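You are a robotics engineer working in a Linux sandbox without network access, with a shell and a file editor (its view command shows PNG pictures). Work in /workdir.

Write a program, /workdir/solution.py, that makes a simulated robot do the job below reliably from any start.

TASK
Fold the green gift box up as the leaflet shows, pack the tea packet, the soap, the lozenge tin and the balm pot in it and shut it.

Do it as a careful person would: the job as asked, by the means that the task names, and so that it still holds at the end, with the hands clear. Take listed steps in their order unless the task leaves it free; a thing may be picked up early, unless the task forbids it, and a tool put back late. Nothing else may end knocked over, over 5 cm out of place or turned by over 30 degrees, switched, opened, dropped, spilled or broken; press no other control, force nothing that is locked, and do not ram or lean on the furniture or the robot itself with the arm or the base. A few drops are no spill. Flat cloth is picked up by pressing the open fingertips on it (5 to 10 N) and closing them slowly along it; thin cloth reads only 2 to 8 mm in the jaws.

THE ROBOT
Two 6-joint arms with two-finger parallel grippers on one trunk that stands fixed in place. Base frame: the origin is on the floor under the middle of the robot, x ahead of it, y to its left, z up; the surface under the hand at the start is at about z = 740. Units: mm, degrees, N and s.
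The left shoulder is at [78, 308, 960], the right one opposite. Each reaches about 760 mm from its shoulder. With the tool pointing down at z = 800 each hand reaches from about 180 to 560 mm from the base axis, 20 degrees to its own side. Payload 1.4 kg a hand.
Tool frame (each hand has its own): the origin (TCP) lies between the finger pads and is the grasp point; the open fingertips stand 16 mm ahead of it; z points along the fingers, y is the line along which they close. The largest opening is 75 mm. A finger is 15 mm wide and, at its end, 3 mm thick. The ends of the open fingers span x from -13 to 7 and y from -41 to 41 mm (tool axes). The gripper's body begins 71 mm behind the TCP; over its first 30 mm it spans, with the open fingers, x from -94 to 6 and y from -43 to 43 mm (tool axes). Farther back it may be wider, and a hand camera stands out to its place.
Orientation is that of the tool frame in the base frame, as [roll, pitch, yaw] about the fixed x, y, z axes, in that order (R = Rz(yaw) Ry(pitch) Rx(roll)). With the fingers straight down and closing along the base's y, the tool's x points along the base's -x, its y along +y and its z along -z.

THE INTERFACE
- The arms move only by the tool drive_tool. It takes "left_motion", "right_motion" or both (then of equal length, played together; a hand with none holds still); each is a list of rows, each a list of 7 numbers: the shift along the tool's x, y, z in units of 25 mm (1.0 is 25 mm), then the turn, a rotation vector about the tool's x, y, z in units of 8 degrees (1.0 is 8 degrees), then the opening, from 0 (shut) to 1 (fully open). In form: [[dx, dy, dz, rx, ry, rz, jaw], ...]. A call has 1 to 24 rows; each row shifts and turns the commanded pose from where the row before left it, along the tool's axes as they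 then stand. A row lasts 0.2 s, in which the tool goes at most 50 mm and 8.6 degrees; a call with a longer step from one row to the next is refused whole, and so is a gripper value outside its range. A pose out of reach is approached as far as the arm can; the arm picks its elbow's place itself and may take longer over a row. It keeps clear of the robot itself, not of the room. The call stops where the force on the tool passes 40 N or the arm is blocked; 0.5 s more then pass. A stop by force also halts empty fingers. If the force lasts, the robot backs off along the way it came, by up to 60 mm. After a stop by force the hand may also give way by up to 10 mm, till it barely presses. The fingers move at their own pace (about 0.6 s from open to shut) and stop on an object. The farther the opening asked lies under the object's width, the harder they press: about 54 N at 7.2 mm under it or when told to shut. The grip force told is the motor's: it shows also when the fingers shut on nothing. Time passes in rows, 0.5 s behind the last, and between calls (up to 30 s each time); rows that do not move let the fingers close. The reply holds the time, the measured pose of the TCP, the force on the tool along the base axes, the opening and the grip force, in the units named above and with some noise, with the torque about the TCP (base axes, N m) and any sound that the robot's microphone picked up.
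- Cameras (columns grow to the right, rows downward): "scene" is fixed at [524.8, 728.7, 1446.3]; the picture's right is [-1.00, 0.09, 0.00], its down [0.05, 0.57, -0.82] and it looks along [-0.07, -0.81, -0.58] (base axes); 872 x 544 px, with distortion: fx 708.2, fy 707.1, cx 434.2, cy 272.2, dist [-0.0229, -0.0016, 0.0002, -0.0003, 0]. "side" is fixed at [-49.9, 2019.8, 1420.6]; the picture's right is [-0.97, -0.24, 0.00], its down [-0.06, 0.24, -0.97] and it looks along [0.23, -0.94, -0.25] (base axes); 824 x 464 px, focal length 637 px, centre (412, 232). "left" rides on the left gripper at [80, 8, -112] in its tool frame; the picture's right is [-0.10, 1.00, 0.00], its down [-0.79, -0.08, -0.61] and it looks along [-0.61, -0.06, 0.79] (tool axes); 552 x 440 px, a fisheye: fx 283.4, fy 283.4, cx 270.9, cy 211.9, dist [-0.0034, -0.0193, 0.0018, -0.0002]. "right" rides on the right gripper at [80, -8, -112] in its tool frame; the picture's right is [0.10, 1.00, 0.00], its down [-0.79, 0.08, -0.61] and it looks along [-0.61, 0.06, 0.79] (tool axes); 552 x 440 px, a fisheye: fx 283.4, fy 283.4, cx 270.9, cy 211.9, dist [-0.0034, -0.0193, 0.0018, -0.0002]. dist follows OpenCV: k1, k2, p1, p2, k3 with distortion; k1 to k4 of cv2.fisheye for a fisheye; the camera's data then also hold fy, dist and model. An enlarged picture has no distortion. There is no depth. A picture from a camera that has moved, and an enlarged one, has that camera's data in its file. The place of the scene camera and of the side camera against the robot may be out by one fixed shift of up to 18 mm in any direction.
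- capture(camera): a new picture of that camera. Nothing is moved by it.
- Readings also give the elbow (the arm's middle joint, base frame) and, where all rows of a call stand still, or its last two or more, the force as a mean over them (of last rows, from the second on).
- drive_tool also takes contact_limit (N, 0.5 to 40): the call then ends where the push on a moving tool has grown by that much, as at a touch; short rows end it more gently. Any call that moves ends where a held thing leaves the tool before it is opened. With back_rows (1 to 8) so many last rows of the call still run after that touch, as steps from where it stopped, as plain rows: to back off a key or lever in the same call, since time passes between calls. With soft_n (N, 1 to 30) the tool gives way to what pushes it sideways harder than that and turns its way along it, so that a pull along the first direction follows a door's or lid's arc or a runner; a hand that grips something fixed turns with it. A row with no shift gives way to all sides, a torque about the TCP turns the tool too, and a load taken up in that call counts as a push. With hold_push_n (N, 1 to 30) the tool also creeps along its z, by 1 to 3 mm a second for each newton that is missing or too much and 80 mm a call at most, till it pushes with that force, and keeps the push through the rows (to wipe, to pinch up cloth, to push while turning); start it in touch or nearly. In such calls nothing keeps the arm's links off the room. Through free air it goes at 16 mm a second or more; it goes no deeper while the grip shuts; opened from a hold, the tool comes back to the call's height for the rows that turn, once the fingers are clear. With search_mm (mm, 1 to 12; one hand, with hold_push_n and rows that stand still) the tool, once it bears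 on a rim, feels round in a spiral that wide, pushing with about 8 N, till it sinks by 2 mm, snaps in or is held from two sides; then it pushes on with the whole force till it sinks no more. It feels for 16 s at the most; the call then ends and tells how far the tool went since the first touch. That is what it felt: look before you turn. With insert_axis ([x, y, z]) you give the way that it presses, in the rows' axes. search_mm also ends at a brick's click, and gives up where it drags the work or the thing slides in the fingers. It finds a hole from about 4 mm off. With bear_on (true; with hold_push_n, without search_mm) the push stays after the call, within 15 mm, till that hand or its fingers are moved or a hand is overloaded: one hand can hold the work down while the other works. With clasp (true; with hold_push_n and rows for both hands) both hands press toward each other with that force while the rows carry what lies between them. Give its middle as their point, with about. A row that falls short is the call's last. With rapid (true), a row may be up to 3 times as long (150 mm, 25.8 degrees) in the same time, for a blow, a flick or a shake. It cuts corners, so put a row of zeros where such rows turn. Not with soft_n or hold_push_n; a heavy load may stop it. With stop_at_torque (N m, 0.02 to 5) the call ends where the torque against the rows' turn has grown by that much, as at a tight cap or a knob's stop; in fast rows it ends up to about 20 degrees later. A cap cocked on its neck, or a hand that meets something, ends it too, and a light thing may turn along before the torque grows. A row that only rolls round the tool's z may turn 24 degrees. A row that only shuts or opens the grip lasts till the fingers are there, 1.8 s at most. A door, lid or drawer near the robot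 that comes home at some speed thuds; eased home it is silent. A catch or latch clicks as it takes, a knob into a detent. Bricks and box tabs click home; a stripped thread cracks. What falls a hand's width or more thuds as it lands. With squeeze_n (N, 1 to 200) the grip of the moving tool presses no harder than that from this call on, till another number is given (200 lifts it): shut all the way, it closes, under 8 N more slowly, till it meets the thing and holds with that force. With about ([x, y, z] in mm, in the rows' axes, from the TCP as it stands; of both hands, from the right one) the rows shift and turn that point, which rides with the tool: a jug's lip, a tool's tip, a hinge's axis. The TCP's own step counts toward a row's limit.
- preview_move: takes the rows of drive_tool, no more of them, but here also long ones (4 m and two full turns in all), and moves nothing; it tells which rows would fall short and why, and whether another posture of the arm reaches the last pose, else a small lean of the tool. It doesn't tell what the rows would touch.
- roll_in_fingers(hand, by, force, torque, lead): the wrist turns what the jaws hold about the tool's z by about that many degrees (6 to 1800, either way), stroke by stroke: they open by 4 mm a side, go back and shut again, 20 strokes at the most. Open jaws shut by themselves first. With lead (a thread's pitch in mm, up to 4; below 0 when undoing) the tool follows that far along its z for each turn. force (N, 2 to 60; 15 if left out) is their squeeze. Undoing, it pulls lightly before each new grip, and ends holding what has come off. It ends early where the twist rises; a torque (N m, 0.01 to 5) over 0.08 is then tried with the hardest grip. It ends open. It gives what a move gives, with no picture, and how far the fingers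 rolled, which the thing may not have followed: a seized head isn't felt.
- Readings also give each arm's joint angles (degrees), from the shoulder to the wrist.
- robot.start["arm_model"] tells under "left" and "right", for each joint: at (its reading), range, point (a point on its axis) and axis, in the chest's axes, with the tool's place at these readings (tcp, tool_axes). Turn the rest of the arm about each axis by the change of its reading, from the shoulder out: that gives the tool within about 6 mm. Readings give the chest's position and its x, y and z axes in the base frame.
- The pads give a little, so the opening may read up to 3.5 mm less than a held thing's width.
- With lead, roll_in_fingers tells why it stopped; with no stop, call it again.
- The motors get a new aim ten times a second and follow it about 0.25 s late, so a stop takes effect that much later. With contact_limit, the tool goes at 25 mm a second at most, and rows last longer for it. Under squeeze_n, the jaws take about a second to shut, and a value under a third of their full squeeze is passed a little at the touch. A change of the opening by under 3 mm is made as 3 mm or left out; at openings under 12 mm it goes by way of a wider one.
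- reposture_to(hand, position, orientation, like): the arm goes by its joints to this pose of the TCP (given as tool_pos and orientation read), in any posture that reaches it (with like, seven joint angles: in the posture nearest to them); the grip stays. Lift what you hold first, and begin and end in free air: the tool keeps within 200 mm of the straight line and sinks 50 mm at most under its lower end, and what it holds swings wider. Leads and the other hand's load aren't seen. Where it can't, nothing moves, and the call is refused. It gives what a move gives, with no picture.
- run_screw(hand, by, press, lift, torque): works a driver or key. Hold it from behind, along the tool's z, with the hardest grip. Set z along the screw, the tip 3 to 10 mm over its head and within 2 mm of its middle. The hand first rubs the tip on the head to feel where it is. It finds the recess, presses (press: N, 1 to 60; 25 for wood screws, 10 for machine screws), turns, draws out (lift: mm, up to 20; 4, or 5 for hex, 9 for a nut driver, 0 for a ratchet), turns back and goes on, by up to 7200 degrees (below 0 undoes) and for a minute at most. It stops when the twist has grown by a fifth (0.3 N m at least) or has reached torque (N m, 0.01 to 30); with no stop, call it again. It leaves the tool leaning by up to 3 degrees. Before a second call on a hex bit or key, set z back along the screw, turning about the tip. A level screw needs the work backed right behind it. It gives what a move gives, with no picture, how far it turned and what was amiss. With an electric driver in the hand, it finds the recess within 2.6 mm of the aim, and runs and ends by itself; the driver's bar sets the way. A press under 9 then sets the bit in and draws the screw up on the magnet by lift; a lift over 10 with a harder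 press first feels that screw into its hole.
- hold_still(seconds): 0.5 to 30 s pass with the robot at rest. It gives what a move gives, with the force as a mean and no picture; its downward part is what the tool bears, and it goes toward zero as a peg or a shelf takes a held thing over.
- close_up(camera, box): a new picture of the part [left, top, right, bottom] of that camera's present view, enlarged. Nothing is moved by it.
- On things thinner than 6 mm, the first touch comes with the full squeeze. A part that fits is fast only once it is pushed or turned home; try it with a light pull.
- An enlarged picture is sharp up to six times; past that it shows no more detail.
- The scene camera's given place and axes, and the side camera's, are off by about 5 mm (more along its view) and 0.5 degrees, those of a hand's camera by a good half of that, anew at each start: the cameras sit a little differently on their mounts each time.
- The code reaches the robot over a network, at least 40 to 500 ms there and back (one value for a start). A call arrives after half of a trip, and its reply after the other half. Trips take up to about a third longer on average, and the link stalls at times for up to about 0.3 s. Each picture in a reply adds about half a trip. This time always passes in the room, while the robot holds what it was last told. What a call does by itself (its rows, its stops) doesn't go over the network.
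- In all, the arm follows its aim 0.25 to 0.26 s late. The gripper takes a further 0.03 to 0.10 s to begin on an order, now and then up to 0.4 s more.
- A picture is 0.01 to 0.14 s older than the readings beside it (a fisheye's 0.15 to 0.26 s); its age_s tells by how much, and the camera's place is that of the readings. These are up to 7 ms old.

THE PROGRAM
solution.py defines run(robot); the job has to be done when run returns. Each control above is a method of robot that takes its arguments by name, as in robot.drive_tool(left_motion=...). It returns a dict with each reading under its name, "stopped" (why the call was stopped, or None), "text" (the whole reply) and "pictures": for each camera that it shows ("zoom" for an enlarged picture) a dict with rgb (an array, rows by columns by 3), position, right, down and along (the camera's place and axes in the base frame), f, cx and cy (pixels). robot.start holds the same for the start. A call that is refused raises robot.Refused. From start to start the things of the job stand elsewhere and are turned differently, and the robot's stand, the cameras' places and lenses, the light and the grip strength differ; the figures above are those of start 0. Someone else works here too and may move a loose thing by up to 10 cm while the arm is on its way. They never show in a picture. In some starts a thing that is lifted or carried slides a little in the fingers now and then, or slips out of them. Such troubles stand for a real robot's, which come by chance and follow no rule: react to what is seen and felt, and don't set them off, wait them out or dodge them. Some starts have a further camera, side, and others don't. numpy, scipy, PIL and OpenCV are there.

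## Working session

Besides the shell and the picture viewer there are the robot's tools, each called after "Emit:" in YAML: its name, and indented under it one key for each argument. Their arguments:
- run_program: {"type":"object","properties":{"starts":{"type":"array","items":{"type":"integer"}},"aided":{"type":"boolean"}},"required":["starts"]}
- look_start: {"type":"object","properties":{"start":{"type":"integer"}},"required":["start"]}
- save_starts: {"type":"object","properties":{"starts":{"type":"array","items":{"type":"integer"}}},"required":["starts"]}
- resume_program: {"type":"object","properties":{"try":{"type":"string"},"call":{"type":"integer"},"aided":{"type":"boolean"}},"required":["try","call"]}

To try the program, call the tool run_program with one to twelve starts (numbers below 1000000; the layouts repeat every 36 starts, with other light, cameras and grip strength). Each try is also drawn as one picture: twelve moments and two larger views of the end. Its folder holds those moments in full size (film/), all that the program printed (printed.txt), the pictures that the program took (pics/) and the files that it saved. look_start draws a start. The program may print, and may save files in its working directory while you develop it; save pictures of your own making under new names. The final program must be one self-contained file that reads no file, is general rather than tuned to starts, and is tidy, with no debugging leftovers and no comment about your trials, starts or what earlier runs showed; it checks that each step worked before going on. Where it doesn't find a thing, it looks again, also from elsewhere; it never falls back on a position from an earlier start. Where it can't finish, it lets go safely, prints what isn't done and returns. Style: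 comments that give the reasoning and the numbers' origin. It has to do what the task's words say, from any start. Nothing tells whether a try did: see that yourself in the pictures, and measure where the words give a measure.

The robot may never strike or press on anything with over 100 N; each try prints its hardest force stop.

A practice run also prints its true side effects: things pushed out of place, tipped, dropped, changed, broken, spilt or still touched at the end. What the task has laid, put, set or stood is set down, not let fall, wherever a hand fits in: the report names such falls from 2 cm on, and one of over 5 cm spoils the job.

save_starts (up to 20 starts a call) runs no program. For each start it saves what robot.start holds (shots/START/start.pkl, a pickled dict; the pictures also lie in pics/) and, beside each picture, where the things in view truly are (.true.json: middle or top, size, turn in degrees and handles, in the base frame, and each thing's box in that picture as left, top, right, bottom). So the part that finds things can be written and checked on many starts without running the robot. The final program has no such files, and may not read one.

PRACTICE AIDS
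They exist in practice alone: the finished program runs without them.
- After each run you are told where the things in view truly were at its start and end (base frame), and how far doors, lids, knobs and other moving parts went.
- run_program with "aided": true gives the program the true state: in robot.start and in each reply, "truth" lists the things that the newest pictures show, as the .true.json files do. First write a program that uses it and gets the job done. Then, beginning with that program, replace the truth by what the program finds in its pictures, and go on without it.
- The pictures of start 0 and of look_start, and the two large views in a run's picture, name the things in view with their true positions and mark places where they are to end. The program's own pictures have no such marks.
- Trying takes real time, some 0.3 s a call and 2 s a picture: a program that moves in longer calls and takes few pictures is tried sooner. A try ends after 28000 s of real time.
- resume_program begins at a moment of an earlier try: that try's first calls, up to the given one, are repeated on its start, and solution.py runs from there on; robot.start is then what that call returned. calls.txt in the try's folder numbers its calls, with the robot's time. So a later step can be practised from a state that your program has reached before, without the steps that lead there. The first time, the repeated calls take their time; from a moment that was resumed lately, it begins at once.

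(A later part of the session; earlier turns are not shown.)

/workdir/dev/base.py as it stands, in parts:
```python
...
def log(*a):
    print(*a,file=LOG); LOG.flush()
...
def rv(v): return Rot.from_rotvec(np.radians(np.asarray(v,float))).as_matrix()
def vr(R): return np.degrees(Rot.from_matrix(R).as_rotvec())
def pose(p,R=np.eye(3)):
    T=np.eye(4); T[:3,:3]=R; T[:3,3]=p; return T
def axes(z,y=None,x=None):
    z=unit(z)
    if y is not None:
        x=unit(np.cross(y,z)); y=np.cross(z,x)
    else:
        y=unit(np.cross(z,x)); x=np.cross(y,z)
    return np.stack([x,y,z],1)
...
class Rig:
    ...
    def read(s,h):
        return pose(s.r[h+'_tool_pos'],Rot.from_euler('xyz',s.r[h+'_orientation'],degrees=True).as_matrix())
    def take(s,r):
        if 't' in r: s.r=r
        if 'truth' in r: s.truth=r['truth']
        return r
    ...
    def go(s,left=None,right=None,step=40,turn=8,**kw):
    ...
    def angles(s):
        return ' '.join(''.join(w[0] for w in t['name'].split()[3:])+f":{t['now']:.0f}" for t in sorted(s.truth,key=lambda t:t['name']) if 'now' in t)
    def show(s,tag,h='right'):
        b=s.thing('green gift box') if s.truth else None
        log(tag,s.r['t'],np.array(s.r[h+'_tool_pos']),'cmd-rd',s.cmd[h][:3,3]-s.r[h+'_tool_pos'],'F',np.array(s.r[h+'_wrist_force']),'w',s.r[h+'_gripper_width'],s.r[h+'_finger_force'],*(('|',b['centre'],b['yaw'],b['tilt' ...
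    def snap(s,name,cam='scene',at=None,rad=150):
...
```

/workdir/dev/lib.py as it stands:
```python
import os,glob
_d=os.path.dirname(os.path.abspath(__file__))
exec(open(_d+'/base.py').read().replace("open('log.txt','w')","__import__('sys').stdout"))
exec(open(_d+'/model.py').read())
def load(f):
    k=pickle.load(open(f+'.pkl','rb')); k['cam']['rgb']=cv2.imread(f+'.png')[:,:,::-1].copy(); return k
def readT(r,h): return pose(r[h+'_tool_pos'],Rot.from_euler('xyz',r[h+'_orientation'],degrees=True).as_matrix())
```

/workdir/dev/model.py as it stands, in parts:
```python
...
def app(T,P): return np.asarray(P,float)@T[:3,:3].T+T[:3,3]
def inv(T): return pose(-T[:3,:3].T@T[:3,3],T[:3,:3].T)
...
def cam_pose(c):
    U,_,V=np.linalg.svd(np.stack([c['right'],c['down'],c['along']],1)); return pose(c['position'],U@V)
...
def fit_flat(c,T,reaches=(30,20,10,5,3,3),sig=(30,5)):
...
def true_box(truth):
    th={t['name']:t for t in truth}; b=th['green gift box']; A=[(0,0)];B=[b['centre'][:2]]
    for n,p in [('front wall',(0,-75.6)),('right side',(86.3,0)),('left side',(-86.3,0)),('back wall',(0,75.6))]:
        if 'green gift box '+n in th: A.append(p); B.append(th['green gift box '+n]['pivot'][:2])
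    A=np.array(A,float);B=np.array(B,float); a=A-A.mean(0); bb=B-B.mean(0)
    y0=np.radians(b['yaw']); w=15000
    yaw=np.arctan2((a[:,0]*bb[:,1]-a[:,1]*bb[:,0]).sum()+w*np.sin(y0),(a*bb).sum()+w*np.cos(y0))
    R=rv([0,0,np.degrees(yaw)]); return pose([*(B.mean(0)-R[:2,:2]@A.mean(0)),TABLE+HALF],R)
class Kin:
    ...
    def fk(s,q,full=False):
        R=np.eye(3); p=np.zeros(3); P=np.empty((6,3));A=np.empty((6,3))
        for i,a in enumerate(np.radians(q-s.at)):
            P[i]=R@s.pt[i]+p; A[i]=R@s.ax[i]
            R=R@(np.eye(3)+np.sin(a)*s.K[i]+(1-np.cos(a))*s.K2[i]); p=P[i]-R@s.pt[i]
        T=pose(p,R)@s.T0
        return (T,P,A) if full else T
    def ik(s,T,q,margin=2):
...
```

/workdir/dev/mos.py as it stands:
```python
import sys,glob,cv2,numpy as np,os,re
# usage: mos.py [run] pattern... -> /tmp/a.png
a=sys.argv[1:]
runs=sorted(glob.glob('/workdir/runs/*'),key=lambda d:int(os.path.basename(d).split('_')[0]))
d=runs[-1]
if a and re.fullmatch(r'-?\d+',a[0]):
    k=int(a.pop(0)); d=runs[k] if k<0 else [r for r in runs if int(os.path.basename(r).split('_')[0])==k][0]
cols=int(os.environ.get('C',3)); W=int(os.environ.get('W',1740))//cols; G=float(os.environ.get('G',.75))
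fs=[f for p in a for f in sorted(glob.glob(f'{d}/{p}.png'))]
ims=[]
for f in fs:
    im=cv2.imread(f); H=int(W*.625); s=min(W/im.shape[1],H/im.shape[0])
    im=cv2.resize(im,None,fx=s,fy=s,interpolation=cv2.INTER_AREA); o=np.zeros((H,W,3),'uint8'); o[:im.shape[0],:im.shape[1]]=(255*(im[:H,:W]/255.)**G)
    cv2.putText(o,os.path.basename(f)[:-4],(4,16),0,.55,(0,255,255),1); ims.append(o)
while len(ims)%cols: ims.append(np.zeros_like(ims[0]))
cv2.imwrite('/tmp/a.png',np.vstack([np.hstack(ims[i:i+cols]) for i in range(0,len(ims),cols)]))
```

View /tmp/a.png

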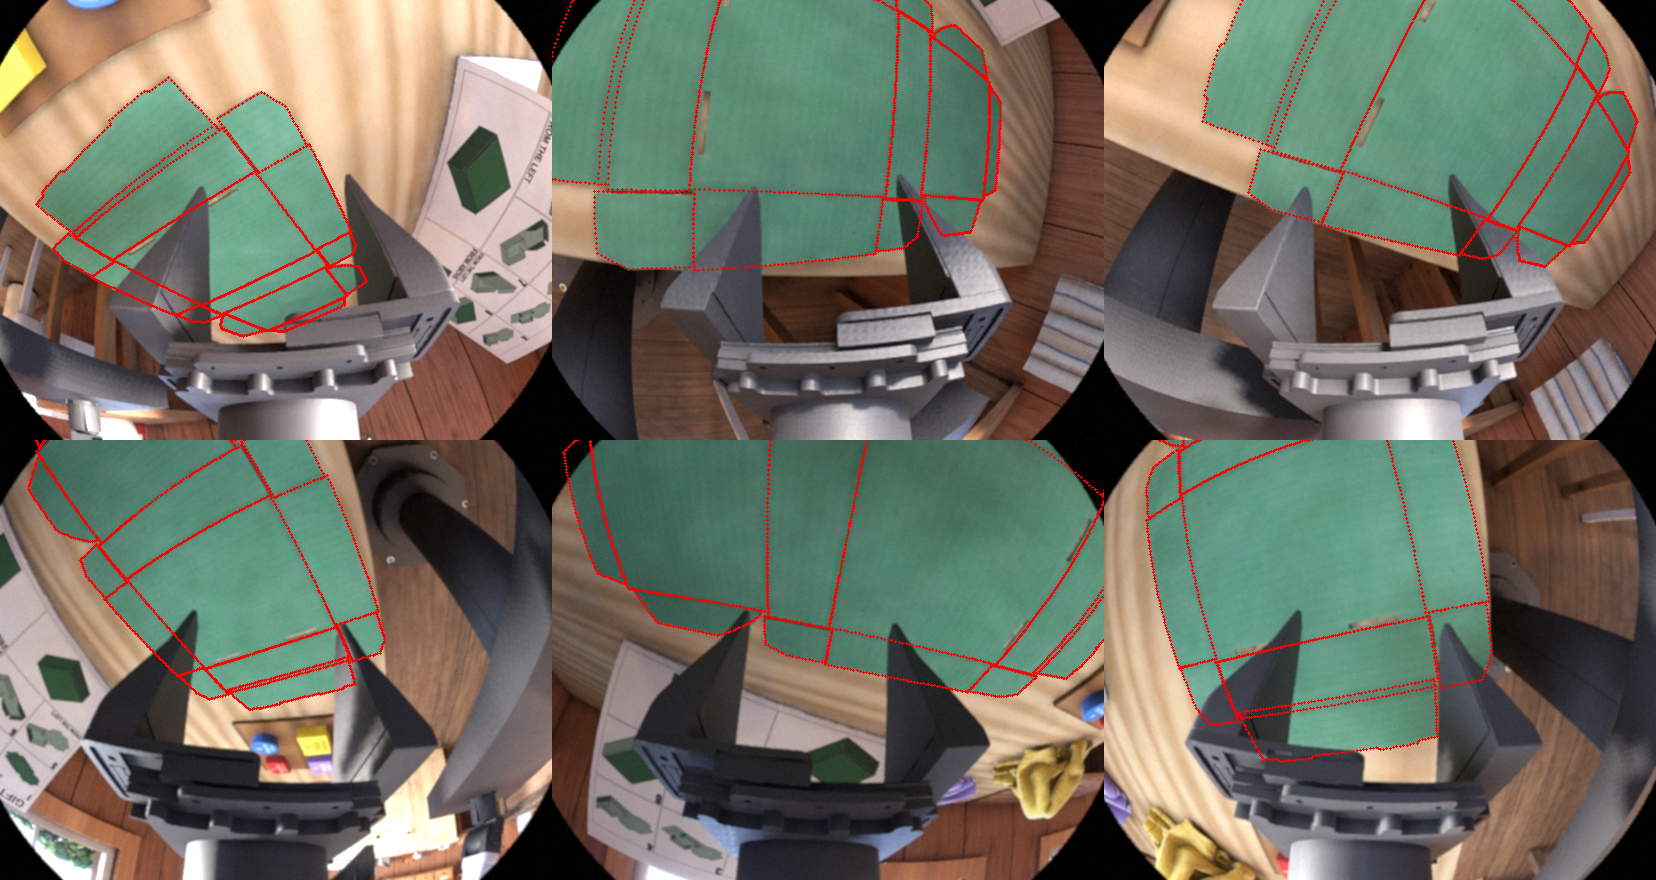

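```bash
cd /workdir/dev; cat > a3.py <<'E'
from lib import *
np.set_printoptions(precision=2)
def gtorque(K,q):
    T,P,A=K.fk(q,True)
    # masses: upper arm, forearm, wrist, hand
    cm=[((P[1]+P[2])/2,1.4,2),((P[2]+P[3])/2,1.0,3),((P[3]+P[4])/2,.45,4),(P[5],.4,5),(app(T,[-40,0,-105]),.75,6)]
    t=np.zeros(6)
    for c,m,n in cm:
        t[:n]+=(np.cross((c-P[:n])/1000,[0,0,-9.81*m])*A[:n]).sum(1)
    return t
if __name__=='__main__':
  for d in ['../runs/007_start15','../runs/007_start25']:
    st=pickle.load(open(d+'/start.pkl','rb')); F=pickle.load(open(d+'/fits.pk','rb'))
    for h in('right','left'):
        K=Kin(st['arm_model'][h]); D=[f for f in F if f[0]==h and f[4]>100]
        rows=[];y=[]; prev=K.at
        for _,q,Tr,Tt,*_ in D:
            T,P,A=K.fk(q,True); p=T[:3,3]; R=T[:3,:3]; W=3.0
            J=np.r_[np.cross(A,p-P).T*np.pi/180,A.T*W]; tg=gtorque(K,q)
            mount=np.block([[R,np.zeros((3,3))],[np.zeros((3,3)),R*W]])
            base=np.block([[np.eye(3),np.cross(np.eye(3),p-[430,-200,740]).T*np.pi/180],[np.zeros((3,3)),np.eye(3)*W]])
            rows.append(dict(off=J,mount=mount,base=base,flex=J*tg,play=J*np.tanh(tg/.1),dirn=J*np.sign(q-prev),gain=J*(q-q.mean()*0-K.at)/50)); prev=q
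            y.append(np.r_[Tt[:3,3]-Tr[:3,3],vr(Tt[:3,:3]@Tr[:3,:3].T)*W])
        y=np.concatenate(y); print(d,h,len(D),'tg',tg)
        pri=dict(off=[2]*6,mount=[3,3,3,.5,.5,.5],base=[1,1,1,.3,.3,.3],flex=[.3,.2,.2,1,1,1],play=[.5]*6,dirn=[.5]*6,gain=[.5]*6)
        for ks in(['off','mount','base'],['off','mount','base','flex'],['off','mount','base','play'],['off','mount','base','dirn'],['off','mount','base','gain'],['off','mount','base','flex','play'],list(pri)):
            M=np.vstack([np.hstack([r[k] for k in ks]) for r in rows]); s=np.concatenate([pri[k] for k in ks])
            H=np.linalg.inv(M.T@M/.25+np.diag(1/s**2)); x=H@M.T@y/.25; e=(y-M@x).reshape(-1,6)
            loo=[]
            for i in range(len(D)):
                Mi=M[6*i:6*i+6]; loo.append(np.linalg.solve(np.eye(6)-Mi@H@Mi.T/.25,e[i]))
            print('  ',ks[3:],'rms',np.sqrt((e**2).mean(0)),'loo',np.sqrt((np.array(loo)**2).mean(0)))
            if len(ks)==5: print('      ',{k:x[6*i:6*i+6] for i,k in enumerate(ks)})
E
python3 a3.py
```

```text
../runs/007_start15 right 22 tg [ 0.    7.95  3.7  -0.04  0.28 -0.  ]
   [] rms [0.92 1.07 0.72 0.66 0.92 0.98] loo [1.06 1.28 0.85 0.73 1.01 1.05]
   ['flex'] rms [0.71 0.9  0.49 0.55 0.8  0.88] loo [0.85 1.08 0.6  0.65 0.9  0.95]
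   ['play'] rms [0.81 0.94 0.68 0.54 0.59 0.8 ] loo [0.97 1.13 0.8  0.62 0.68 0.88]
   ['dirn'] rms [0.8  0.84 0.62 0.52 0.84 0.53] loo [1.02 1.03 0.78 0.58 0.97 0.61]
   ['gain'] rms [0.64 0.88 0.53 0.55 0.74 0.7 ] loo [0.79 1.08 0.68 0.69 0.94 0.78]
   ['flex', 'play'] rms [0.72 0.81 0.47 0.53 0.68 0.8 ] loo [0.87 0.98 0.57 0.6  0.79 0.87]
       {'off': array([ 0.62, -1.28,  1.03, -1.36,  1.57,  0.4 ]), 'mount': array([-2.94, -1.51, -0.3 , -0.03, -0.2 ,  0.06]), 'base': array([-1.61, -0.1 ,  0.88, -0.21, -0.97, -0.18]), 'flex': array([ 0.  ,  0.13, -0.18,  0.17,  0.05,  0.52]), 'play': array([ 0.  , -0.08,  0.06,  0.29,  0.28,  1.31])}
   ['flex', 'play', 'dirn', 'gain'] rms [0.53 0.63 0.45 0.5  0.52 0.41] loo [0.69 0.79 0.61 0.58 0.67 0.53]
../runs/007_start15 left 14 tg [ 0.   12.58  5.6   0.84  0.12 -0.02]
   [] rms [2.65 1.83 1.5  1.18 1.22 0.81] loo [3.19 2.38 1.94 1.3  1.39 0.88]
   ['flex'] rms [2.53 1.66 1.31 0.98 0.99 0.88] loo [3.12 2.19 1.75 1.22 1.24 0.99]
   ['play'] rms [2.67 1.84 1.5  1.13 1.18 0.81] loo [3.26 2.41 1.97 1.25 1.38 0.91]
   ['dirn'] rms [1.56 1.04 1.38 0.92 0.93 0.69] loo [2.23 1.54 2.29 1.26 1.12 0.88]
   ['gain'] rms [1.88 1.58 1.35 0.81 0.94 0.59] loo [2.48 2.19 1.88 1.1  1.15 0.74]
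   ['flex', 'play'] rms [2.49 1.67 1.31 0.99 0.93 0.84] loo [3.08 2.22 1.78 1.26 1.17 0.98]
       {'off': array([-1.04, -0.24, -2.66,  2.01, -0.62, -2.54]), 'mount': array([-2.14, -1.6 ,  4.24, -0.18,  0.06,  0.19]), 'base': array([ 1.4 , -1.72, -0.29, -0.24, -0.28, -0.07]), 'flex': array([ 0.  ,  0.07,  0.37,  1.24, -1.32,  0.21]), 'play': array([ 0.  , -0.02, -0.17,  0.13,  0.59,  0.52])}
   ['flex', 'play', 'dirn', 'gain'] rms [1.41 0.71 1.2  0.58 0.74 0.61] loo [2.29 1.38 2.44 1.09 1.09 0.86]
../runs/007_start25 right 22 tg [ 0.    8.83  4.23 -0.3  -0.1   0.01]
   [] rms [0.85 1.15 0.96 0.75 1.36 0.64] loo [1.04 1.4  1.08 0.83 1.51 0.67]
   ['flex'] rms [0.84 1.02 0.71 0.67 0.99 0.61] loo [1.04 1.24 0.83 0.77 1.13 0.64]
   ['play'] rms [0.95 0.99 0.84 0.67 0.92 0.6 ] loo [1.19 1.18 0.96 0.76 1.04 0.64]
   ['dirn'] rms [0.81 0.98 0.92 0.64 1.32 0.43] loo [1.07 1.27 1.1  0.76 1.5  0.47]
   ['gain'] rms [0.78 1.1  0.81 0.7  1.14 0.61] loo [0.96 1.35 0.95 0.8  1.31 0.67]
   ['flex', 'play'] rms [0.85 0.95 0.72 0.71 0.97 0.61] loo [1.06 1.14 0.85 0.82 1.12 0.65]
       {'off': array([-0.54,  0.04, -0.38,  0.4 , -1.69, -0.6 ]), 'mount': array([ 0.09, -0.13,  2.92,  0.18, -0.16, -0.03]), 'base': array([-1.96, -1.24,  1.29, -0.17, -0.6 ,  0.4 ]), 'flex': array([ 0.  ,  0.06, -0.18,  0.91, -0.17, -0.02]), 'play': array([ 0.  ,  0.  , -0.02,  0.13,  0.33, -0.05])}
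   ['flex', 'play', 'dirn', 'gain'] rms [0.84 0.78 0.7  0.61 0.91 0.45] loo [1.1  1.02 0.91 0.73 1.08 0.52]
../runs/007_start25 left 14 tg [ 0.   11.35  5.52  0.63  0.26 -0.02]
   [] rms [2.31 1.61 0.79 0.69 0.93 1.04] loo [3.02 2.35 1.14 0.82 1.1  1.16]
   ['flex'] rms [1.91 1.42 0.66 0.8  0.84 0.97] loo [2.83 2.18 1.22 0.97 1.07 1.06]
   ['play'] rms [2.1  1.53 0.72 0.68 0.89 0.99] loo [2.93 2.27 1.11 0.79 1.21 1.11]
   ['dirn'] rms [1.98 1.11 0.63 0.98 0.75 0.63] loo [3.33 1.75 1.36 1.22 1.09 0.73]
   ['gain'] rms [1.56 1.46 0.79 0.76 0.87 1.2 ] loo [2.33 2.19 1.44 0.86 1.21 1.38]
   ['flex', 'play'] rms [1.84 1.41 0.64 0.77 0.86 0.94] loo [2.77 2.18 1.2  0.93 1.11 1.06]
       {'off': array([ 0.44,  0.94, -3.22,  2.49,  4.51,  2.59]), 'mount': array([ 3.39, -2.13,  1.55, -0.12,  0.13, -0.12]), 'base': array([ 4.59, -4.85, -0.94, -0.23, -0.28, -0.8 ]), 'flex': array([0.  , 0.  , 0.3 , 1.44, 0.83, 0.41]), 'play': array([ 0.  ,  0.06, -0.2 ,  0.9 , -0.12,  1.03])}
   ['flex', 'play', 'dirn', 'gain'] rms [1.05 0.79 0.53 0.77 0.62 0.87] loo [2.44 1.52 1.49 0.83 0.83 1.06]
```

```bash
cd /workdir/dev
cat > x.py <<'E'
def locate(g,h,B,name):
    c=g.snap(name,cam=h); C=cam_pose(c); T,n,e,_=fit_flat(c,inv(C)@B)
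    E=B@inv(T)@inv(C); Tr=g.read(h)
    log('locate',n,round(e,2),(E@Tr)[:3,3]-Tr[:3,3],vr(E[:3,:3]))
    return E
def tipT(p,R,w=0,side=0):
    "tool pose with the pad's tip point of one finger at p"
    return pose(np.asarray(p,float)-R@[0,side*w/2,16],R)
E
cat > e3.py <<'E'
def run(robot):
    g=Rig(robot); B=true_box(g.truth); h='right'
    # tool y along box +x (finger + is outside), tool x along box +y
    R0=axes([0,0,-1],y=[1,0,0])
    a=16; xa=86.3-a
    def P(phi,w,dz,y=0): return tipT([xa,y,HALF+dz],rv([0,-phi,0])@R0,w,-1)
    g.go(right=B@P(0,75,70)); E=locate(g,h,B,'l0'); M=inv(E)@B
    g.go(right=M@P(0,75,20)); E=locate(g,h,B,'l1'); M=inv(E)@B
    g.snap('s0',at=app(B,[100,0,20]),rad=130)
    for dz in(8,4,2,0,-2,-4,-6,-8,-10):
        g.go(right=M@P(0,75,dz),step=4); g.show(f'dz{dz} {(inv(M)@g.read(h))[2,3]-16.8:.1f}')
    g.snap('s1',at=app(B,[100,0,20]),rad=130); g.snap('h1',cam=h);  g.snap('s1b',at=app(B,[100,0,20]),rad=130)
    g.go(right=[(M@P(0,64,-8),0)]*5,squeeze_n=4); g.show('closed')
    g.snap('s2',at=app(B,[100,0,20]),rad=130)
    for i,phi in enumerate((5,10,15,20,25,30,35,40,45)):
        th=np.radians(phi)+np.arcsin(a/48.3*np.sin(np.radians(phi))); w=np.hypot(a+48.3*np.cos(th),48.3*np.sin(th))
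        g.go(right=(M@P(phi,w,-8),0),turn=2.5); g.show(f'phi{phi} w{w:.0f} th{np.degrees(th):.0f}')
        if i%2==0: g.snap(f's3{i}',at=app(B,[100,0,20]),rad=130)
    g.go(right=[(None,1)]*3); g.show('open')
    g.go(right=pose([0,0,80])@g.cmd[h]); g.show('up')
    g.take(robot.hold_still(seconds=10)); g.show('wait')
    g.snap('s9',at=app(B,[100,0,20]),rad=130)
E
./mk base.py model.py x.py e3.py
```

```text
(no output)
```

Emit:
run_program:
  starts: [6]
  aided: true

```text
start 6: the program ran to its end; ended at 46 s after 37 calls; force stops 0; side effects: none; picture: runs/008_start6/film.png
truly, at the start (base frame, mm): green gift box middle [497.0, -212.0, 741.0], turned 171.0 degrees; tea packet middle [379.0, 76.0, 758.0], turned -97.0 degrees; green gift box inside top [497.0, -214.0, 742.0], turned 171.0 degrees; soap middle [395.0, 170.0, 758.0], turned -97.0 degrees; lozenge tin middle [478.0, 156.0, 757.0], turned -97.0 degrees; balm pot middle [462.0, 62.0, 757.0], turned -99.0 degrees; green gift box right side middle [388.0, -195.0, 741.0], turned to 0.0 degrees (shut 90.0, open 0.0); green gift box right back ear middle [372.0, -293.0, 741.0], turned to 0.0 degrees (shut 90.0, open 0.0); goods board middle [429.0, 116.0, 744.0], turned -99.0 degrees; green gift box right front ear middle [404.0, -94.0, 741.0], turned to -0.0 degrees (shut 90.0, open 0.0); green gift box back wall middle [481.0, -311.0, 741.0], turned to -0.0 degrees (shut 90.0, open 0.0); green gift box right lid wing middle [365.0, -392.0, 741.0], turned to 0.0 degrees (shut 90.0, open 0.0); green gift box front wall middle [513.0, -113.0, 741.0], turned to -0.0 degrees (shut 90.0, open 0.0); green gift box wall top middle [517.0, -87.0, 741.0], turned to -0.0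 degrees (shut 90.0, open 0.0); green gift box inner wall middle [521.0, -60.0, 741.0], turned to -0.0 degrees (shut 90.0, open 0.0); green gift box lid middle [466.0, -405.0, 741.0], turned to 0.0 degrees (shut 90.0, open 0.0)
truly, at the end (base frame, mm): green gift box middle [498.0, -214.0, 741.0], turned 171.0 degrees; tea packet middle [379.0, 76.0, 758.0], turned -97.0 degrees; green gift box inside top [498.0, -216.0, 743.0], turned 171.0 degrees; soap middle [395.0, 170.0, 758.0], turned -97.0 degrees; lozenge tin middle [478.0, 156.0, 757.0], turned -97.0 degrees; balm pot middle [462.0, 62.0, 757.0], turned -99.0 degrees; green gift box right side middle [389.0, -196.0, 741.0], turned to 0.1 degrees (shut 90.0, open 0.0); green gift box right back ear middle [373.0, -295.0, 741.0], turned to 0.0 degrees (shut 90.0, open 0.0); green gift box right front ear middle [405.0, -96.0, 741.0], turned to 0.0 degrees (shut 90.0, open 0.0); green gift box back wall middle [482.0, -313.0, 741.0], turned to -0.0 degrees (shut 90.0, open 0.0); green gift box front wall middle [514.0, -115.0, 741.0], turned to 0.0 degrees (shut 90.0, open 0.0); green gift box wall top middle [518.0, -89.0, 741.0], turned to 0.0 degrees (shut 90.0, open 0.0); green gift box inner wall middle [523.0, -62.0, 741.0], turned to 0.0 degrees (shut 90.0, open 0.0); green gift box right lid wing middle [367.0, -394.0, 741.0], turned to 0.0 degrees (shut 90.0, open 0.0); green gift box left side middle [607.0, -232.0, 741.0], turned to 0.0 degrees (shut 90.0, open 0.0); green gift box lid middle [467.0, -407.0, 741.0], turned to -0.0 degrees (shut 90.0, open 0.0)
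truly, parts that move: green gift box right side turns from 90 (shut) to 0 (open) degrees: 0 at the start, 0 to 0.1 on the way, 0.1 at the end; green gift box right back ear turns from 90 (shut) to 0 (open) degrees: 0 at the start, 0 to 0 on the way, 0 at the end; green gift box right front ear turns from 90 (shut) to 0 (open) degrees: -0 at the start, -0 to -0 on the way, 0 at the end; green gift box back wall turns from 90 (shut) to 0 (open) degrees: -0 at the start, -0 to -0 on the way, -0 at the end; green gift box right lid wing turns from 90 (shut) to 0 (open) degrees: 0 at the start, 0 to 0 on the way, 0 at the end; green gift box front wall turns from 90 (shut) to 0 (open) degrees: -0 at the start, -0 to -0 on the way, 0 at the end; green gift box wall top turns from 90 (shut) to 0 (open) degrees: -0 at the start, -0 to -0 on the way, 0 at the end; green gift box inner wall turns from 90 (shut) to 0 (open) degrees: -0 at the start, -0 to -0 on the way, 0 at the end
```

```bash
cd /workdir/dev; ./lg 1 200; python3 mos.py s1 h1 s2 's3*' s9
```

```text
== runs/008_start6
locate 147 0.07 [ 3.8  1.6 -5.9] [-0.4 -0.6  3.2]
locate 109 0.09 [ 3.4  2.6 -5.8] [-0.5 -0.6  3.4]
dz8 10.5 7.1 [ 388.  -197.6  773.9] cmd-rd [-1.  -0.4 -2.5] F [-1.5  0.   0.9] w 75.0 0.0 | [497.0, -212.0, 741.0] 171.0 0 bw:-0 fw:-0 iw:-0 ls:0 l:0 rbe:0 rfe:-0 rlw:0 rs:0 wt:-0
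dz4 6.6 8.0 [ 387.6 -197.2  770. ] cmd-rd [-0.7 -0.7 -2.6] F [0.2 0.  1. ] w 75.0 0.1 | [497.0, -212.0, 741.0] 171.0 0 bw:-0 fw:-0 iw:-0 ls:0 l:0 rbe:0 rfe:-0 rlw:0 rs:0 wt:-0
dz2 4.5 9.1 [ 387.6 -197.2  767.9] cmd-rd [-0.7 -0.7 -2.5] F [0.2 0.4 0.8] w 75.0 0.1 | [497.0, -212.0, 741.0] 171.0 0 bw:-0 fw:-0 iw:-0 ls:0 l:0 rbe:0 rfe:-0 rlw:0 rs:0 wt:-0
dz0 3.1 10.0 [ 387.8 -197.   766.5] cmd-rd [-0.9 -0.9 -3.1] F [-0.9 -0.8  1.7] w 75.0 0.1 | [497.0, -212.0, 741.0] 171.0 0 bw:-0 fw:-0 iw:-0 ls:0 l:0 rbe:0 rfe:-0 rlw:0 rs:0 wt:-0
dz-2 0.8 11.0 [ 388.3 -197.1  764.2] cmd-rd [-1.4 -0.8 -2.8] F [0.8 0.8 0.3] w 75.0 0.0 | [497.0, -212.0, 741.0] 171.0 0 bw:-0 fw:-0 iw:-0 ls:0 l:0 rbe:0 rfe:-0 rlw:0 rs:0 wt:-0
dz-4 -1.6 12.0 [ 388.3 -196.5  761.8] cmd-rd [-1.5 -1.4 -2.4] F [-0.5 -0.1  1. ] w 75.0 0.1 | [497.0, -212.0, 741.0] 171.0 0 bw:-0 fw:-0 iw:-0 ls:0 l:0 rbe:0 rfe:-0 rlw:0 rs:0 wt:-0
dz-6 -3.1 13.0 [ 388.7 -197.   760.3] cmd-rd [-1.9 -0.8 -2.9] F [ 0.5 -0.5  1.4] w 75.0 0.1 | [497.0, -212.0, 741.0] 171.0 0 bw:-0 fw:-0 iw:-0 ls:0 l:0 rbe:0 rfe:-0 rlw:0 rs:0 wt:-0
dz-8 -5.1 14.0 [ 388.5 -196.1  758.3] cmd-rd [-1.7 -1.7 -2.9] F [0.4 0.6 1.2] w 75.0 0.0 | [497.0, -212.0, 741.0] 171.0 0 bw:-0 fw:-0 iw:-0 ls:0 l:0 rbe:0 rfe:-0 rlw:0 rs:0 wt:-0
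dz-10 -5.8 15.0 [ 388.6 -196.5  757.6] cmd-rd [-1.8 -1.3 -4.2] F [1.5 1.3 2.5] w 75.0 0.1 | [497.0, -212.0, 741.0] 171.0 0 bw:0 fw:0 iw:-0 ls:-0 l:-0 rbe:0 rfe:0 rlw:0 rs:0 wt:-0
closed 18.3 [ 392.6 -197.8  758. ] cmd-rd [-0.4 -1.2 -2.7] F [1.3 2.4 0.1] w 48.1 0.6 | [497.0, -213.0, 741.0] 171.0 0 bw:-0 fw:0 iw:-0 ls:0 l:0 rbe:0 rfe:0 rlw:0 rs:-0 wt:-0
phi5 w64 th7 20.5 [ 394.4 -199.   759.7] cmd-rd [-0.8 -0.3 -1.6] F [-3.3  0.  -1.4] w 15.0 0.1 | [496.0, -213.0, 741.0] 171.0 0 bw:0 fw:-0 iw:0 ls:0 l:-0 rbe:0 rfe:0 rlw:0 rs:0 wt:0
phi10 w64 th13 22.1 [ 395.7 -199.8  762.3] cmd-rd [-0.3  0.  -1.7] F [ 1.3  0.4 -0.6] w 0.2 0.0 | [495.0, -213.0, 741.0] 171.0 0 bw:-0 fw:0 iw:0 ls:0 l:0 rbe:0 rfe:0 rlw:0 rs:0 wt:0
phi15 w64 th20 23.3 [ 397.9 -200.4  764.1] cmd-rd [-0.3  0.1 -1.1] F [-1.9 -0.1  0.7] w 0.2 0.2 | [495.0, -213.0, 741.0] 171.0 0 bw:-0 fw:0 iw:0 ls:0 l:0 rbe:0 rfe:0 rlw:0 rs:0 wt:0
phi20 w63 th27 24.9 [ 399.9 -200.1  766.3] cmd-rd [ 0.1 -0.7 -1.2] F [-3.   0.1 -1.7] w 0.2 0.0 | [495.0, -213.0, 741.0] 171.0 0 bw:-0 fw:0 iw:0 ls:0 l:0 rbe:0 rfe:0 rlw:0 rs:0 wt:0
phi25 w62 th33 26.1 [ 403.4 -201.1  767.8] cmd-rd [-0.8 -0.3 -0.9] F [-5.7 -1.   1.3] w 0.2 0.0 | [495.0, -213.0, 741.0] 171.0 0 bw:-0 fw:0 iw:0 ls:0 l:0 rbe:0 rfe:0 rlw:0 rs:0 wt:0
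phi30 w61 th40 27.7 [ 404.8 -201.5  770.5] cmd-rd [ 0.6 -0.5 -2.1] F [-5.4 -0.3  0.5] w 0.2 0.1 | [495.0, -213.0, 741.0] 171.0 0 bw:-0 fw:0 iw:0 ls:0 l:0 rbe:0 rfe:0 rlw:0 rs:0 wt:0
phi35 w61 th46 28.9 [ 408.3 -201.8  771.4] cmd-rd [ 0.  -0.9 -1.8] F [ 5.6  0.8 -1.3] w 0.2 0.0 | [495.0, -213.0, 741.0] 171.0 0 bw:-0 fw:0 iw:0 ls:0 l:0 rbe:0 rfe:0 rlw:0 rs:0 wt:0
phi40 w59 th52 30.5 [ 408.  -201.8  770.9] cmd-rd [ 3.4 -1.6 -0.4] F [-0.7  0.3  0.7] w 0.2 0.0 | [495.0, -213.0, 741.0] 171.0 0 bw:-0 fw:0 iw:0 ls:0 l:0 rbe:0 rfe:0 rlw:0 rs:0 wt:0
phi45 w58 th59 31.7 [ 405.5 -203.3  769.6] cmd-rd [ 9.  -0.8  1.4] F [-3.6 -0.3  1.2] w 0.2 0.0 | [495.0, -213.0, 741.0] 171.0 0 bw:-0 fw:0 iw:0 ls:0 l:0 rbe:0 rfe:0 rlw:0 rs:0 wt:0
open 33.9 [ 394.2 -201.4  782.3] cmd-rd [ 20.3  -2.7 -11.3] F [0.4 1.5 3.3] w 74.8 0.1 | [498.0, -214.0, 741.0] 171.0 0 bw:0 fw:0 iw:0 ls:0 l:-0 rbe:0 rfe:0 rlw:0 rs:0 wt:0
up 34.8 [ 395.6 -202.2  786.1] cmd-rd [18.9 -1.9 64.9] F [ 4.2  1.3 -1. ] w 75.0 0.2 | [498.0, -214.0, 741.0] 171.0 0 bw:-0 fw:0 iw:0 ls:0 l:-0 rbe:0 rfe:0 rlw:0 rs:0 wt:0
wait 45.6 [ 395.6 -202.3  786. ] cmd-rd [18.9 -1.8 65. ] F [ 4.   1.2 -0.9] w 75.0 0.0 | [498.0, -214.0, 741.0] 171.0 0 bw:-0 fw:0 iw:0 ls:0 l:-0 rbe:0 rfe:0 rlw:0 rs:0 wt:0
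```

View /tmp/a.png

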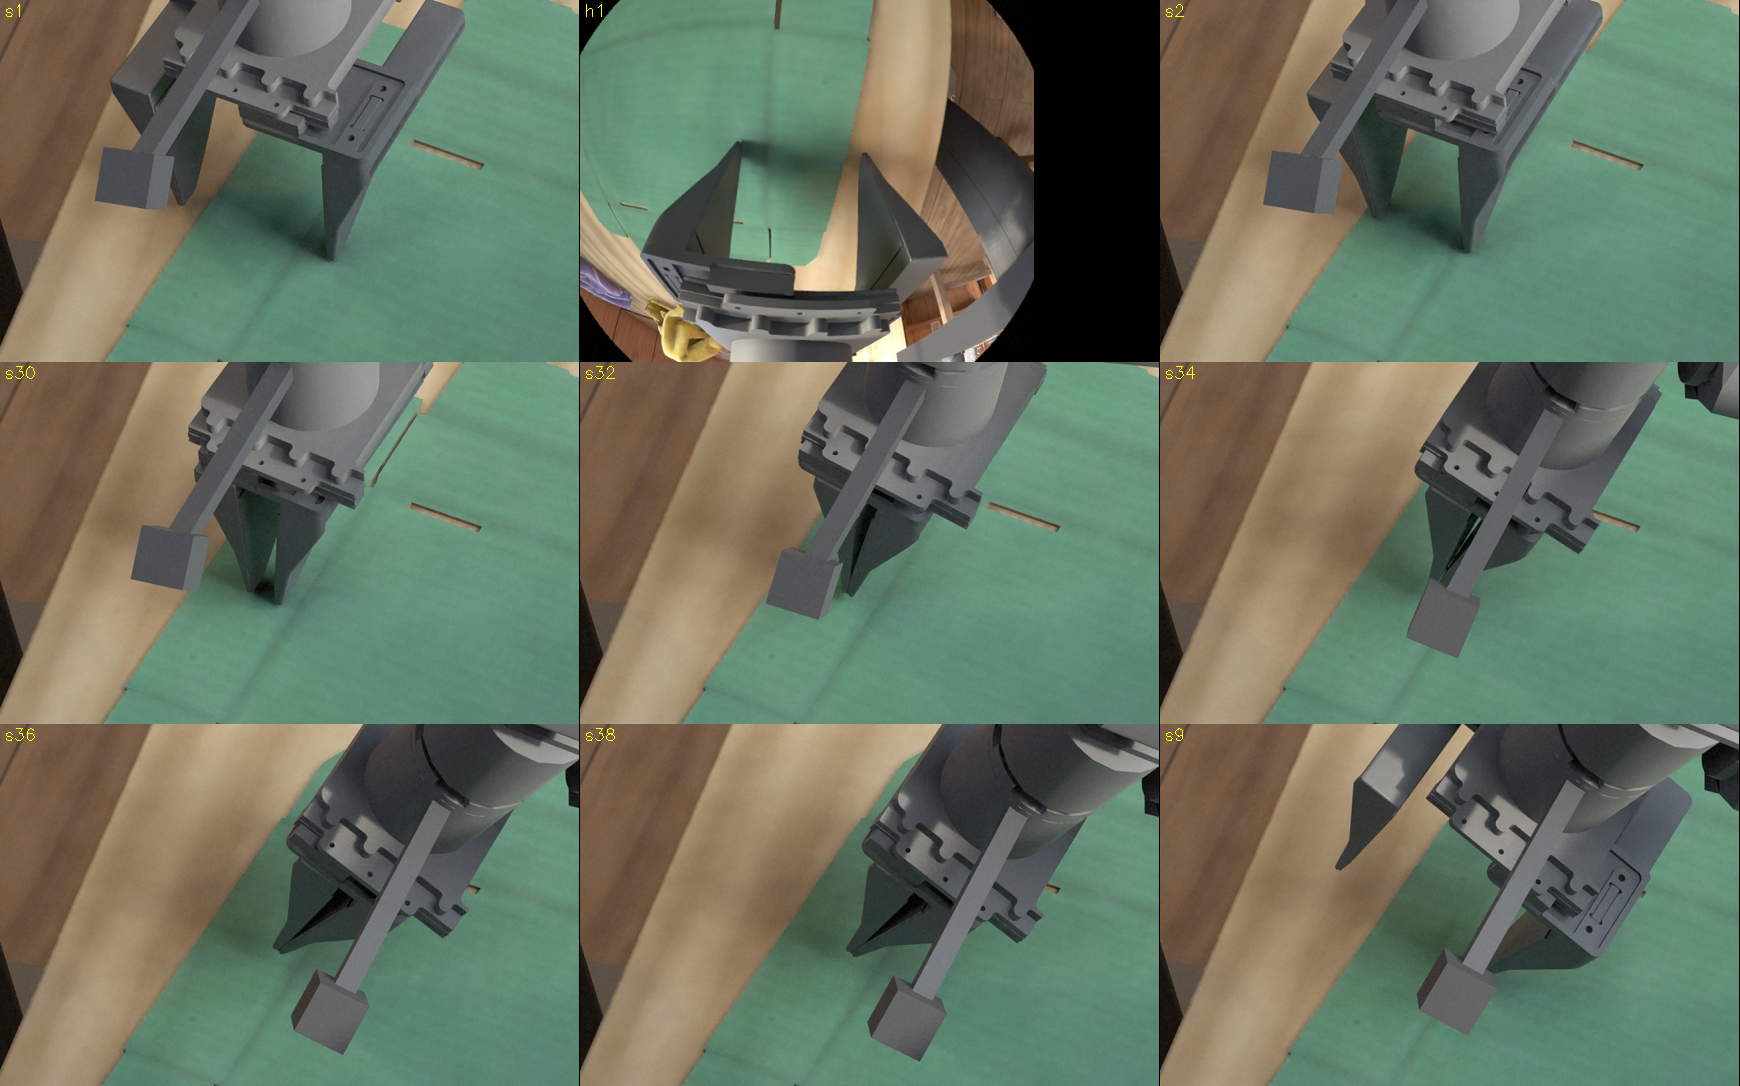

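```bash
cd /workdir/dev; cat > e3.py <<'E'
def run(robot):
    g=Rig(robot); B=true_box(g.truth); h='right'
    g.sel=['ls','lfe']
    R0=axes([0,0,-1],y=[1,0,0])
    a=16; xa=-86.3+a
    def P(phi,w,dz,y=0): return tipT([xa,y,HALF+dz],rv([0,phi,0])@R0,w,1)
    g.go(right=B@P(0,75,70)); E=locate(g,h,B,'l0'); M=inv(E)@B
    g.go(right=M@P(0,75,20)); E=locate(g,h,B,'l1'); M=inv(E)@B
    at=app(B,[-100,0,20])
    g.snap('s0',at=at,rad=130)
    for dz in range(4,-30,-2):
        g.go(right=M@P(-2,75,dz),step=4); g.show(f'dz{dz} {(inv(M)@g.read(h))[2,3]-16.8:.1f}')
        if (g.read(h)-g.cmd[h])[2,3]>9: break
    g.snap('h1',cam=h); g.snap('s1',at=at,rad=130)
    g.go(right=[(M@P(-2,64,dz),0)]*8,squeeze_n=4); g.show('closed')
    g.snap('s2',at=at,rad=130)
    for i,phi in enumerate((2,5,10,15,20,25,30,35,40,45)):
        th=np.radians(phi)+np.arcsin(a/48.3*np.sin(np.radians(phi))); w=np.hypot(a+48.3*np.cos(th),48.3*np.sin(th))
        g.go(right=(M@P(phi,w,dz),0),turn=2.5); g.show(f'phi{phi} w{w:.0f} th{np.degrees(th):.0f}')
        if i%2==0: g.snap(f's3{i}',at=at,rad=130)
    g.go(right=[(None,1)]*3); g.show('open')
    g.go(right=pose([0,0,80])@g.cmd[h]); g.show('up')
    g.take(robot.hold_still(seconds=10)); g.show('wait')
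    g.snap('s9',at=at,rad=130)
E
python3 - <<'E'
s=open('base.py').read()
s=s.replace("""return ' '.join(''.join(w[0] for w in t['name'].split()[3:])+f":{t['now']:.0f}" for t in sorted(s.truth,key=lambda t:t['name']) if 'now' in t)""",
"""return ' '.join(''.join(w[0] for w in t['name'].split()[3:])+f":{t['now']:.0f}" for t in sorted(s.truth,key=lambda t:t['name']) if abs(t.get('now',0))>.5)""")
s=s.replace("b['centre'],b['yaw'],b['tilt']","*map(int,[*b['centre'],b['yaw'],b['tilt']])")
open('base.py','w').write(s)
E
./mk base.py model.py x.py e3.py
```

```text
(no output)
```

Emit:
run_program:
  starts: [13]
  aided: true

```text
start 13: the program ran to its end; ended at 51 s after 35 calls; force stops 0; side effects: none; picture: runs/009_start13/film.png
truly, at the start (base frame, mm): green gift box middle [381.0, -260.0, 741.0], turned -171.0 degrees; tea packet middle [403.0, -10.0, 758.0], turned -91.0 degrees; green gift box inside top [381.0, -261.0, 742.0], turned -171.0 degrees; soap middle [409.0, 86.0, 758.0], turned -91.0 degrees; lozenge tin middle [493.0, 81.0, 757.0], turned -91.0 degrees; balm pot middle [487.0, -15.0, 757.0], turned -93.0 degrees; green gift box back wall middle [397.0, -358.0, 741.0], turned to -0.0 degrees (shut 90.0, open 0.0); green gift box front wall middle [365.0, -161.0, 741.0], turned to -0.0 degrees (shut 90.0, open 0.0); green gift box right side middle [272.0, -277.0, 741.0], turned to -0.0 degrees (shut 90.0, open 0.0); green gift box left side middle [490.0, -242.0, 741.0], turned to 0.0 degrees (shut 90.0, open 0.0); green gift box wall top middle [361.0, -134.0, 741.0], turned to -0.0 degrees (shut 90.0, open 0.0); green gift box right back ear middle [288.0, -375.0, 741.0], turned to 0.0 degrees (shut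 90.0, open 0.0); green gift box left back ear middle [506.0, -340.0, 741.0], turned to 0.0 degrees (shut 90.0, open 0.0); green gift box right front ear middle [256.0, -177.0, 741.0], turned to -0.0 degrees (shut 90.0, open 0.0); green gift box left front ear middle [474.0, -141.0, 741.0], turned to -0.0 degrees (shut 90.0, open 0.0); green gift box inner wall middle [356.0, -108.0, 741.0], turned to -0.0 degrees (shut 90.0, open 0.0)
truly, at the end (base frame, mm): green gift box middle [370.0, -263.0, 741.0], turned -170.0 degrees; tea packet middle [403.0, -10.0, 758.0], turned -91.0 degrees; green gift box inside top [371.0, -264.0, 743.0], turned -170.0 degrees; soap middle [409.0, 86.0, 758.0], turned -91.0 degrees; lozenge tin middle [493.0, 81.0, 757.0], turned -91.0 degrees; balm pot middle [487.0, -15.0, 757.0], turned -93.0 degrees; green gift box left side middle [479.0, -243.0, 741.0], turned to 0.0 degrees (shut 90.0, open 0.0); green gift box left back ear middle [497.0, -341.0, 741.0], turned to 0.0 degrees (shut 90.0, open 0.0); green gift box left front ear middle [461.0, -143.0, 741.0], turned to 0.0 degrees (shut 90.0, open 0.0); green gift box back wall middle [388.0, -361.0, 741.0], turned to -0.0 degrees (shut 90.0, open 0.0); green gift box front wall middle [352.0, -164.0, 741.0], turned to 0.0 degrees (shut 90.0, open 0.0); green gift box wall top middle [347.0, -138.0, 741.0], turned to 0.0 degrees (shut 90.0, open 0.0); green gift box inner wall middle [343.0, -111.0, 741.0], turned to 0.0 degrees (shut 90.0, open 0.0); green gift box left lid wing middle [505.0, -440.0, 741.0], turned to 0.0 degrees (shut 90.0, open 0.0); green gift box right side middle [261.0, -283.0, 741.0], turned to 0.0 degrees (shut 90.0, open 0.0); green gift box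 lid middle [406.0, -455.0, 741.0], turned to 0.0 degrees (shut 90.0, open 0.0)
truly, parts that move: green gift box back wall turns from 90 (shut) to 0 (open) degrees: -0 at the start, -0 to -0 on the way, -0 at the end; green gift box front wall turns from 90 (shut) to 0 (open) degrees: -0 at the start, -0 to -0 on the way, 0 at the end; green gift box right side turns from 90 (shut) to 0 (open) degrees: -0 at the start, -0 to -0 on the way, 0 at the end; green gift box left side turns from 90 (shut) to 0 (open) degrees: 0 at the start, 0 to 0 on the way, 0 at the end; green gift box wall top turns from 90 (shut) to 0 (open) degrees: -0 at the start, -0 to -0 on the way, 0 at the end; green gift box right back ear turns from 90 (shut) to 0 (open) degrees: 0 at the start, 0 to 0 on the way, 0 at the end; green gift box left back ear turns from 90 (shut) to 0 (open) degrees: 0 at the start, 0 to 0 on the way, 0 at the end; green gift box right front ear turns from 90 (shut) to 0 (open) degrees: -0 at the start, -0 to -0 on the way, -0 at the end
```

```bash
cd /workdir/dev; ./lg 1 200; W=1300 python3 mos.py s1 s2 s30 s34 s38 s9
```

```text
== runs/009_start13
locate 142 0.12 [-2.2 -2.   3.6] [ 0.1 -1.6 -3.4]
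locate 113 0.08 [-2.3  0.5  2.8] [-0.3 -1.4 -3.4]
dz4 6.0 8.4 [ 490.6 -242.5  760.7] cmd-rd [-0.8 -0.3 -3.3] F [-3.3 -1.2  0.1] w 75.0 0.1 | 381 -260 741 -171 0 
dz2 2.0 9.5 [ 489.6 -242.8  756.7] cmd-rd [ 0.1 -0.  -1.3] F [-1.8 -0.4  1.4] w 75.0 0.0 | 381 -260 741 -171 0 
dz0 1.4 10.5 [ 490.5 -242.4  756.1] cmd-rd [-0.8 -0.4 -2.7] F [-1.6  0.9  1.5] w 75.0 0.1 | 381 -260 741 -171 0 
dz-2 1.2 11.6 [ 490.5 -242.3  755.9] cmd-rd [-0.9 -0.5 -4.5] F [-0.7  0.2  1. ] w 75.0 0.0 | 381 -260 741 -171 0 
dz-4 0.9 12.6 [ 490.6 -241.8  755.6] cmd-rd [-1.  -1.  -6.2] F [-2.4 -1.3  4.1] w 75.0 0.1 | 381 -260 741 -171 0 
dz-6 1.0 13.7 [ 490.6 -242.2  755.7] cmd-rd [-1.1 -0.6 -8.3] F [0.4 0.7 4.1] w 75.0 0.1 | 381 -260 741 -171 0 
dz-8 0.9 14.7 [ 490.6 -242.2  755.6] cmd-rd [ -1.1  -0.6 -10.2] F [1.4 0.3 4.3] w 75.0 0.0 | 381 -260 741 -171 0 
closed 20.2 [ 492.  -242.4  756.9] cmd-rd [ -7.9  -1.6 -11.2] F [ 6.1  3.1 -0.1] w 14.3 1.0 | 375 -261 741 -170 0 
phi2 w64 th3 22.0 [ 491.  -242.2  756.7] cmd-rd [-7.8 -2.  -8.7] F [2.2 1.2 1.4] w 0.0 0.0 | 375 -261 741 -170 0 
phi5 w64 th7 24.0 [ 490.3 -241.5  757. ] cmd-rd [-8.  -2.9 -7.4] F [6.6 0.6 0.9] w 0.0 0.1 | 375 -261 741 -170 0 
phi10 w64 th13 25.3 [ 488.7 -242.4  756.5] cmd-rd [-8.1 -2.4 -4.2] F [2.6 1.9 0.6] w 0.0 0.1 | 375 -261 741 -170 0 
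phi15 w64 th20 27.0 [ 486.6 -243.4  756.3] cmd-rd [-8.1 -1.9 -1.6] F [ 3.5  1.6 -0.7] w 0.0 0.0 | 374 -261 741 -170 0 
phi20 w63 th27 28.3 [ 478.4 -246.1  756.7] cmd-rd [-2.2  0.3  0.2] F [ 6.5  2.3 -2.7] w 0.0 0.0 | 372 -262 741 -170 0 
phi25 w62 th33 30.1 [ 473.1 -246.2  756.6] cmd-rd [ 0.5 -0.2  2.2] F [ 3.   0.9 -1.2] w 0.0 0.0 | 372 -262 741 -170 0 
phi30 w61 th40 31.4 [ 469.1 -247.   757.5] cmd-rd [ 1.8 -0.   2.9] F [ 2.8 -0.4 -1.6] w 0.0 0.0 | 372 -262 741 -170 0 
phi35 w61 th46 33.1 [ 466.5 -247.3  759.2] cmd-rd [ 1.5 -0.4  2.5] F [ 3.3  0.8 -2.6] w 0.0 0.0 | 372 -262 741 -170 0 
phi40 w59 th52 34.4 [ 466.1 -248.4  763.2] cmd-rd [-1.1  0.1 -0.5] F [0.9 1.1 1.2] w 0.0 0.0 | 372 -262 741 -170 0 
phi45 w58 th59 36.1 [ 463.7 -248.9  763.9] cmd-rd [-1.9 -0.1 -0.6] F [1.2 0.5 1.6] w 0.0 0.1 | 372 -262 741 -170 0 
open 38.0 [ 476.9 -246.6  778.7] cmd-rd [-15.1  -2.4 -15.4] F [1.1 0.7 2.2] w 75.0 0.1 | 373 -262 741 -170 0 
up 39.2 [ 462.5 -249.3  840.8] cmd-rd [-0.7  0.3  2.5] F [ 0.7 -0.6 -4. ] w 75.0 0.1 | 370 -263 741 -170 0 
wait 50.1 [ 461.9 -249.3  840.1] cmd-rd [-0.1  0.3  3.2] F [-0.6  0.9 -1.7] w 75.0 0.1 | 370 -263 741 -170 0 
```

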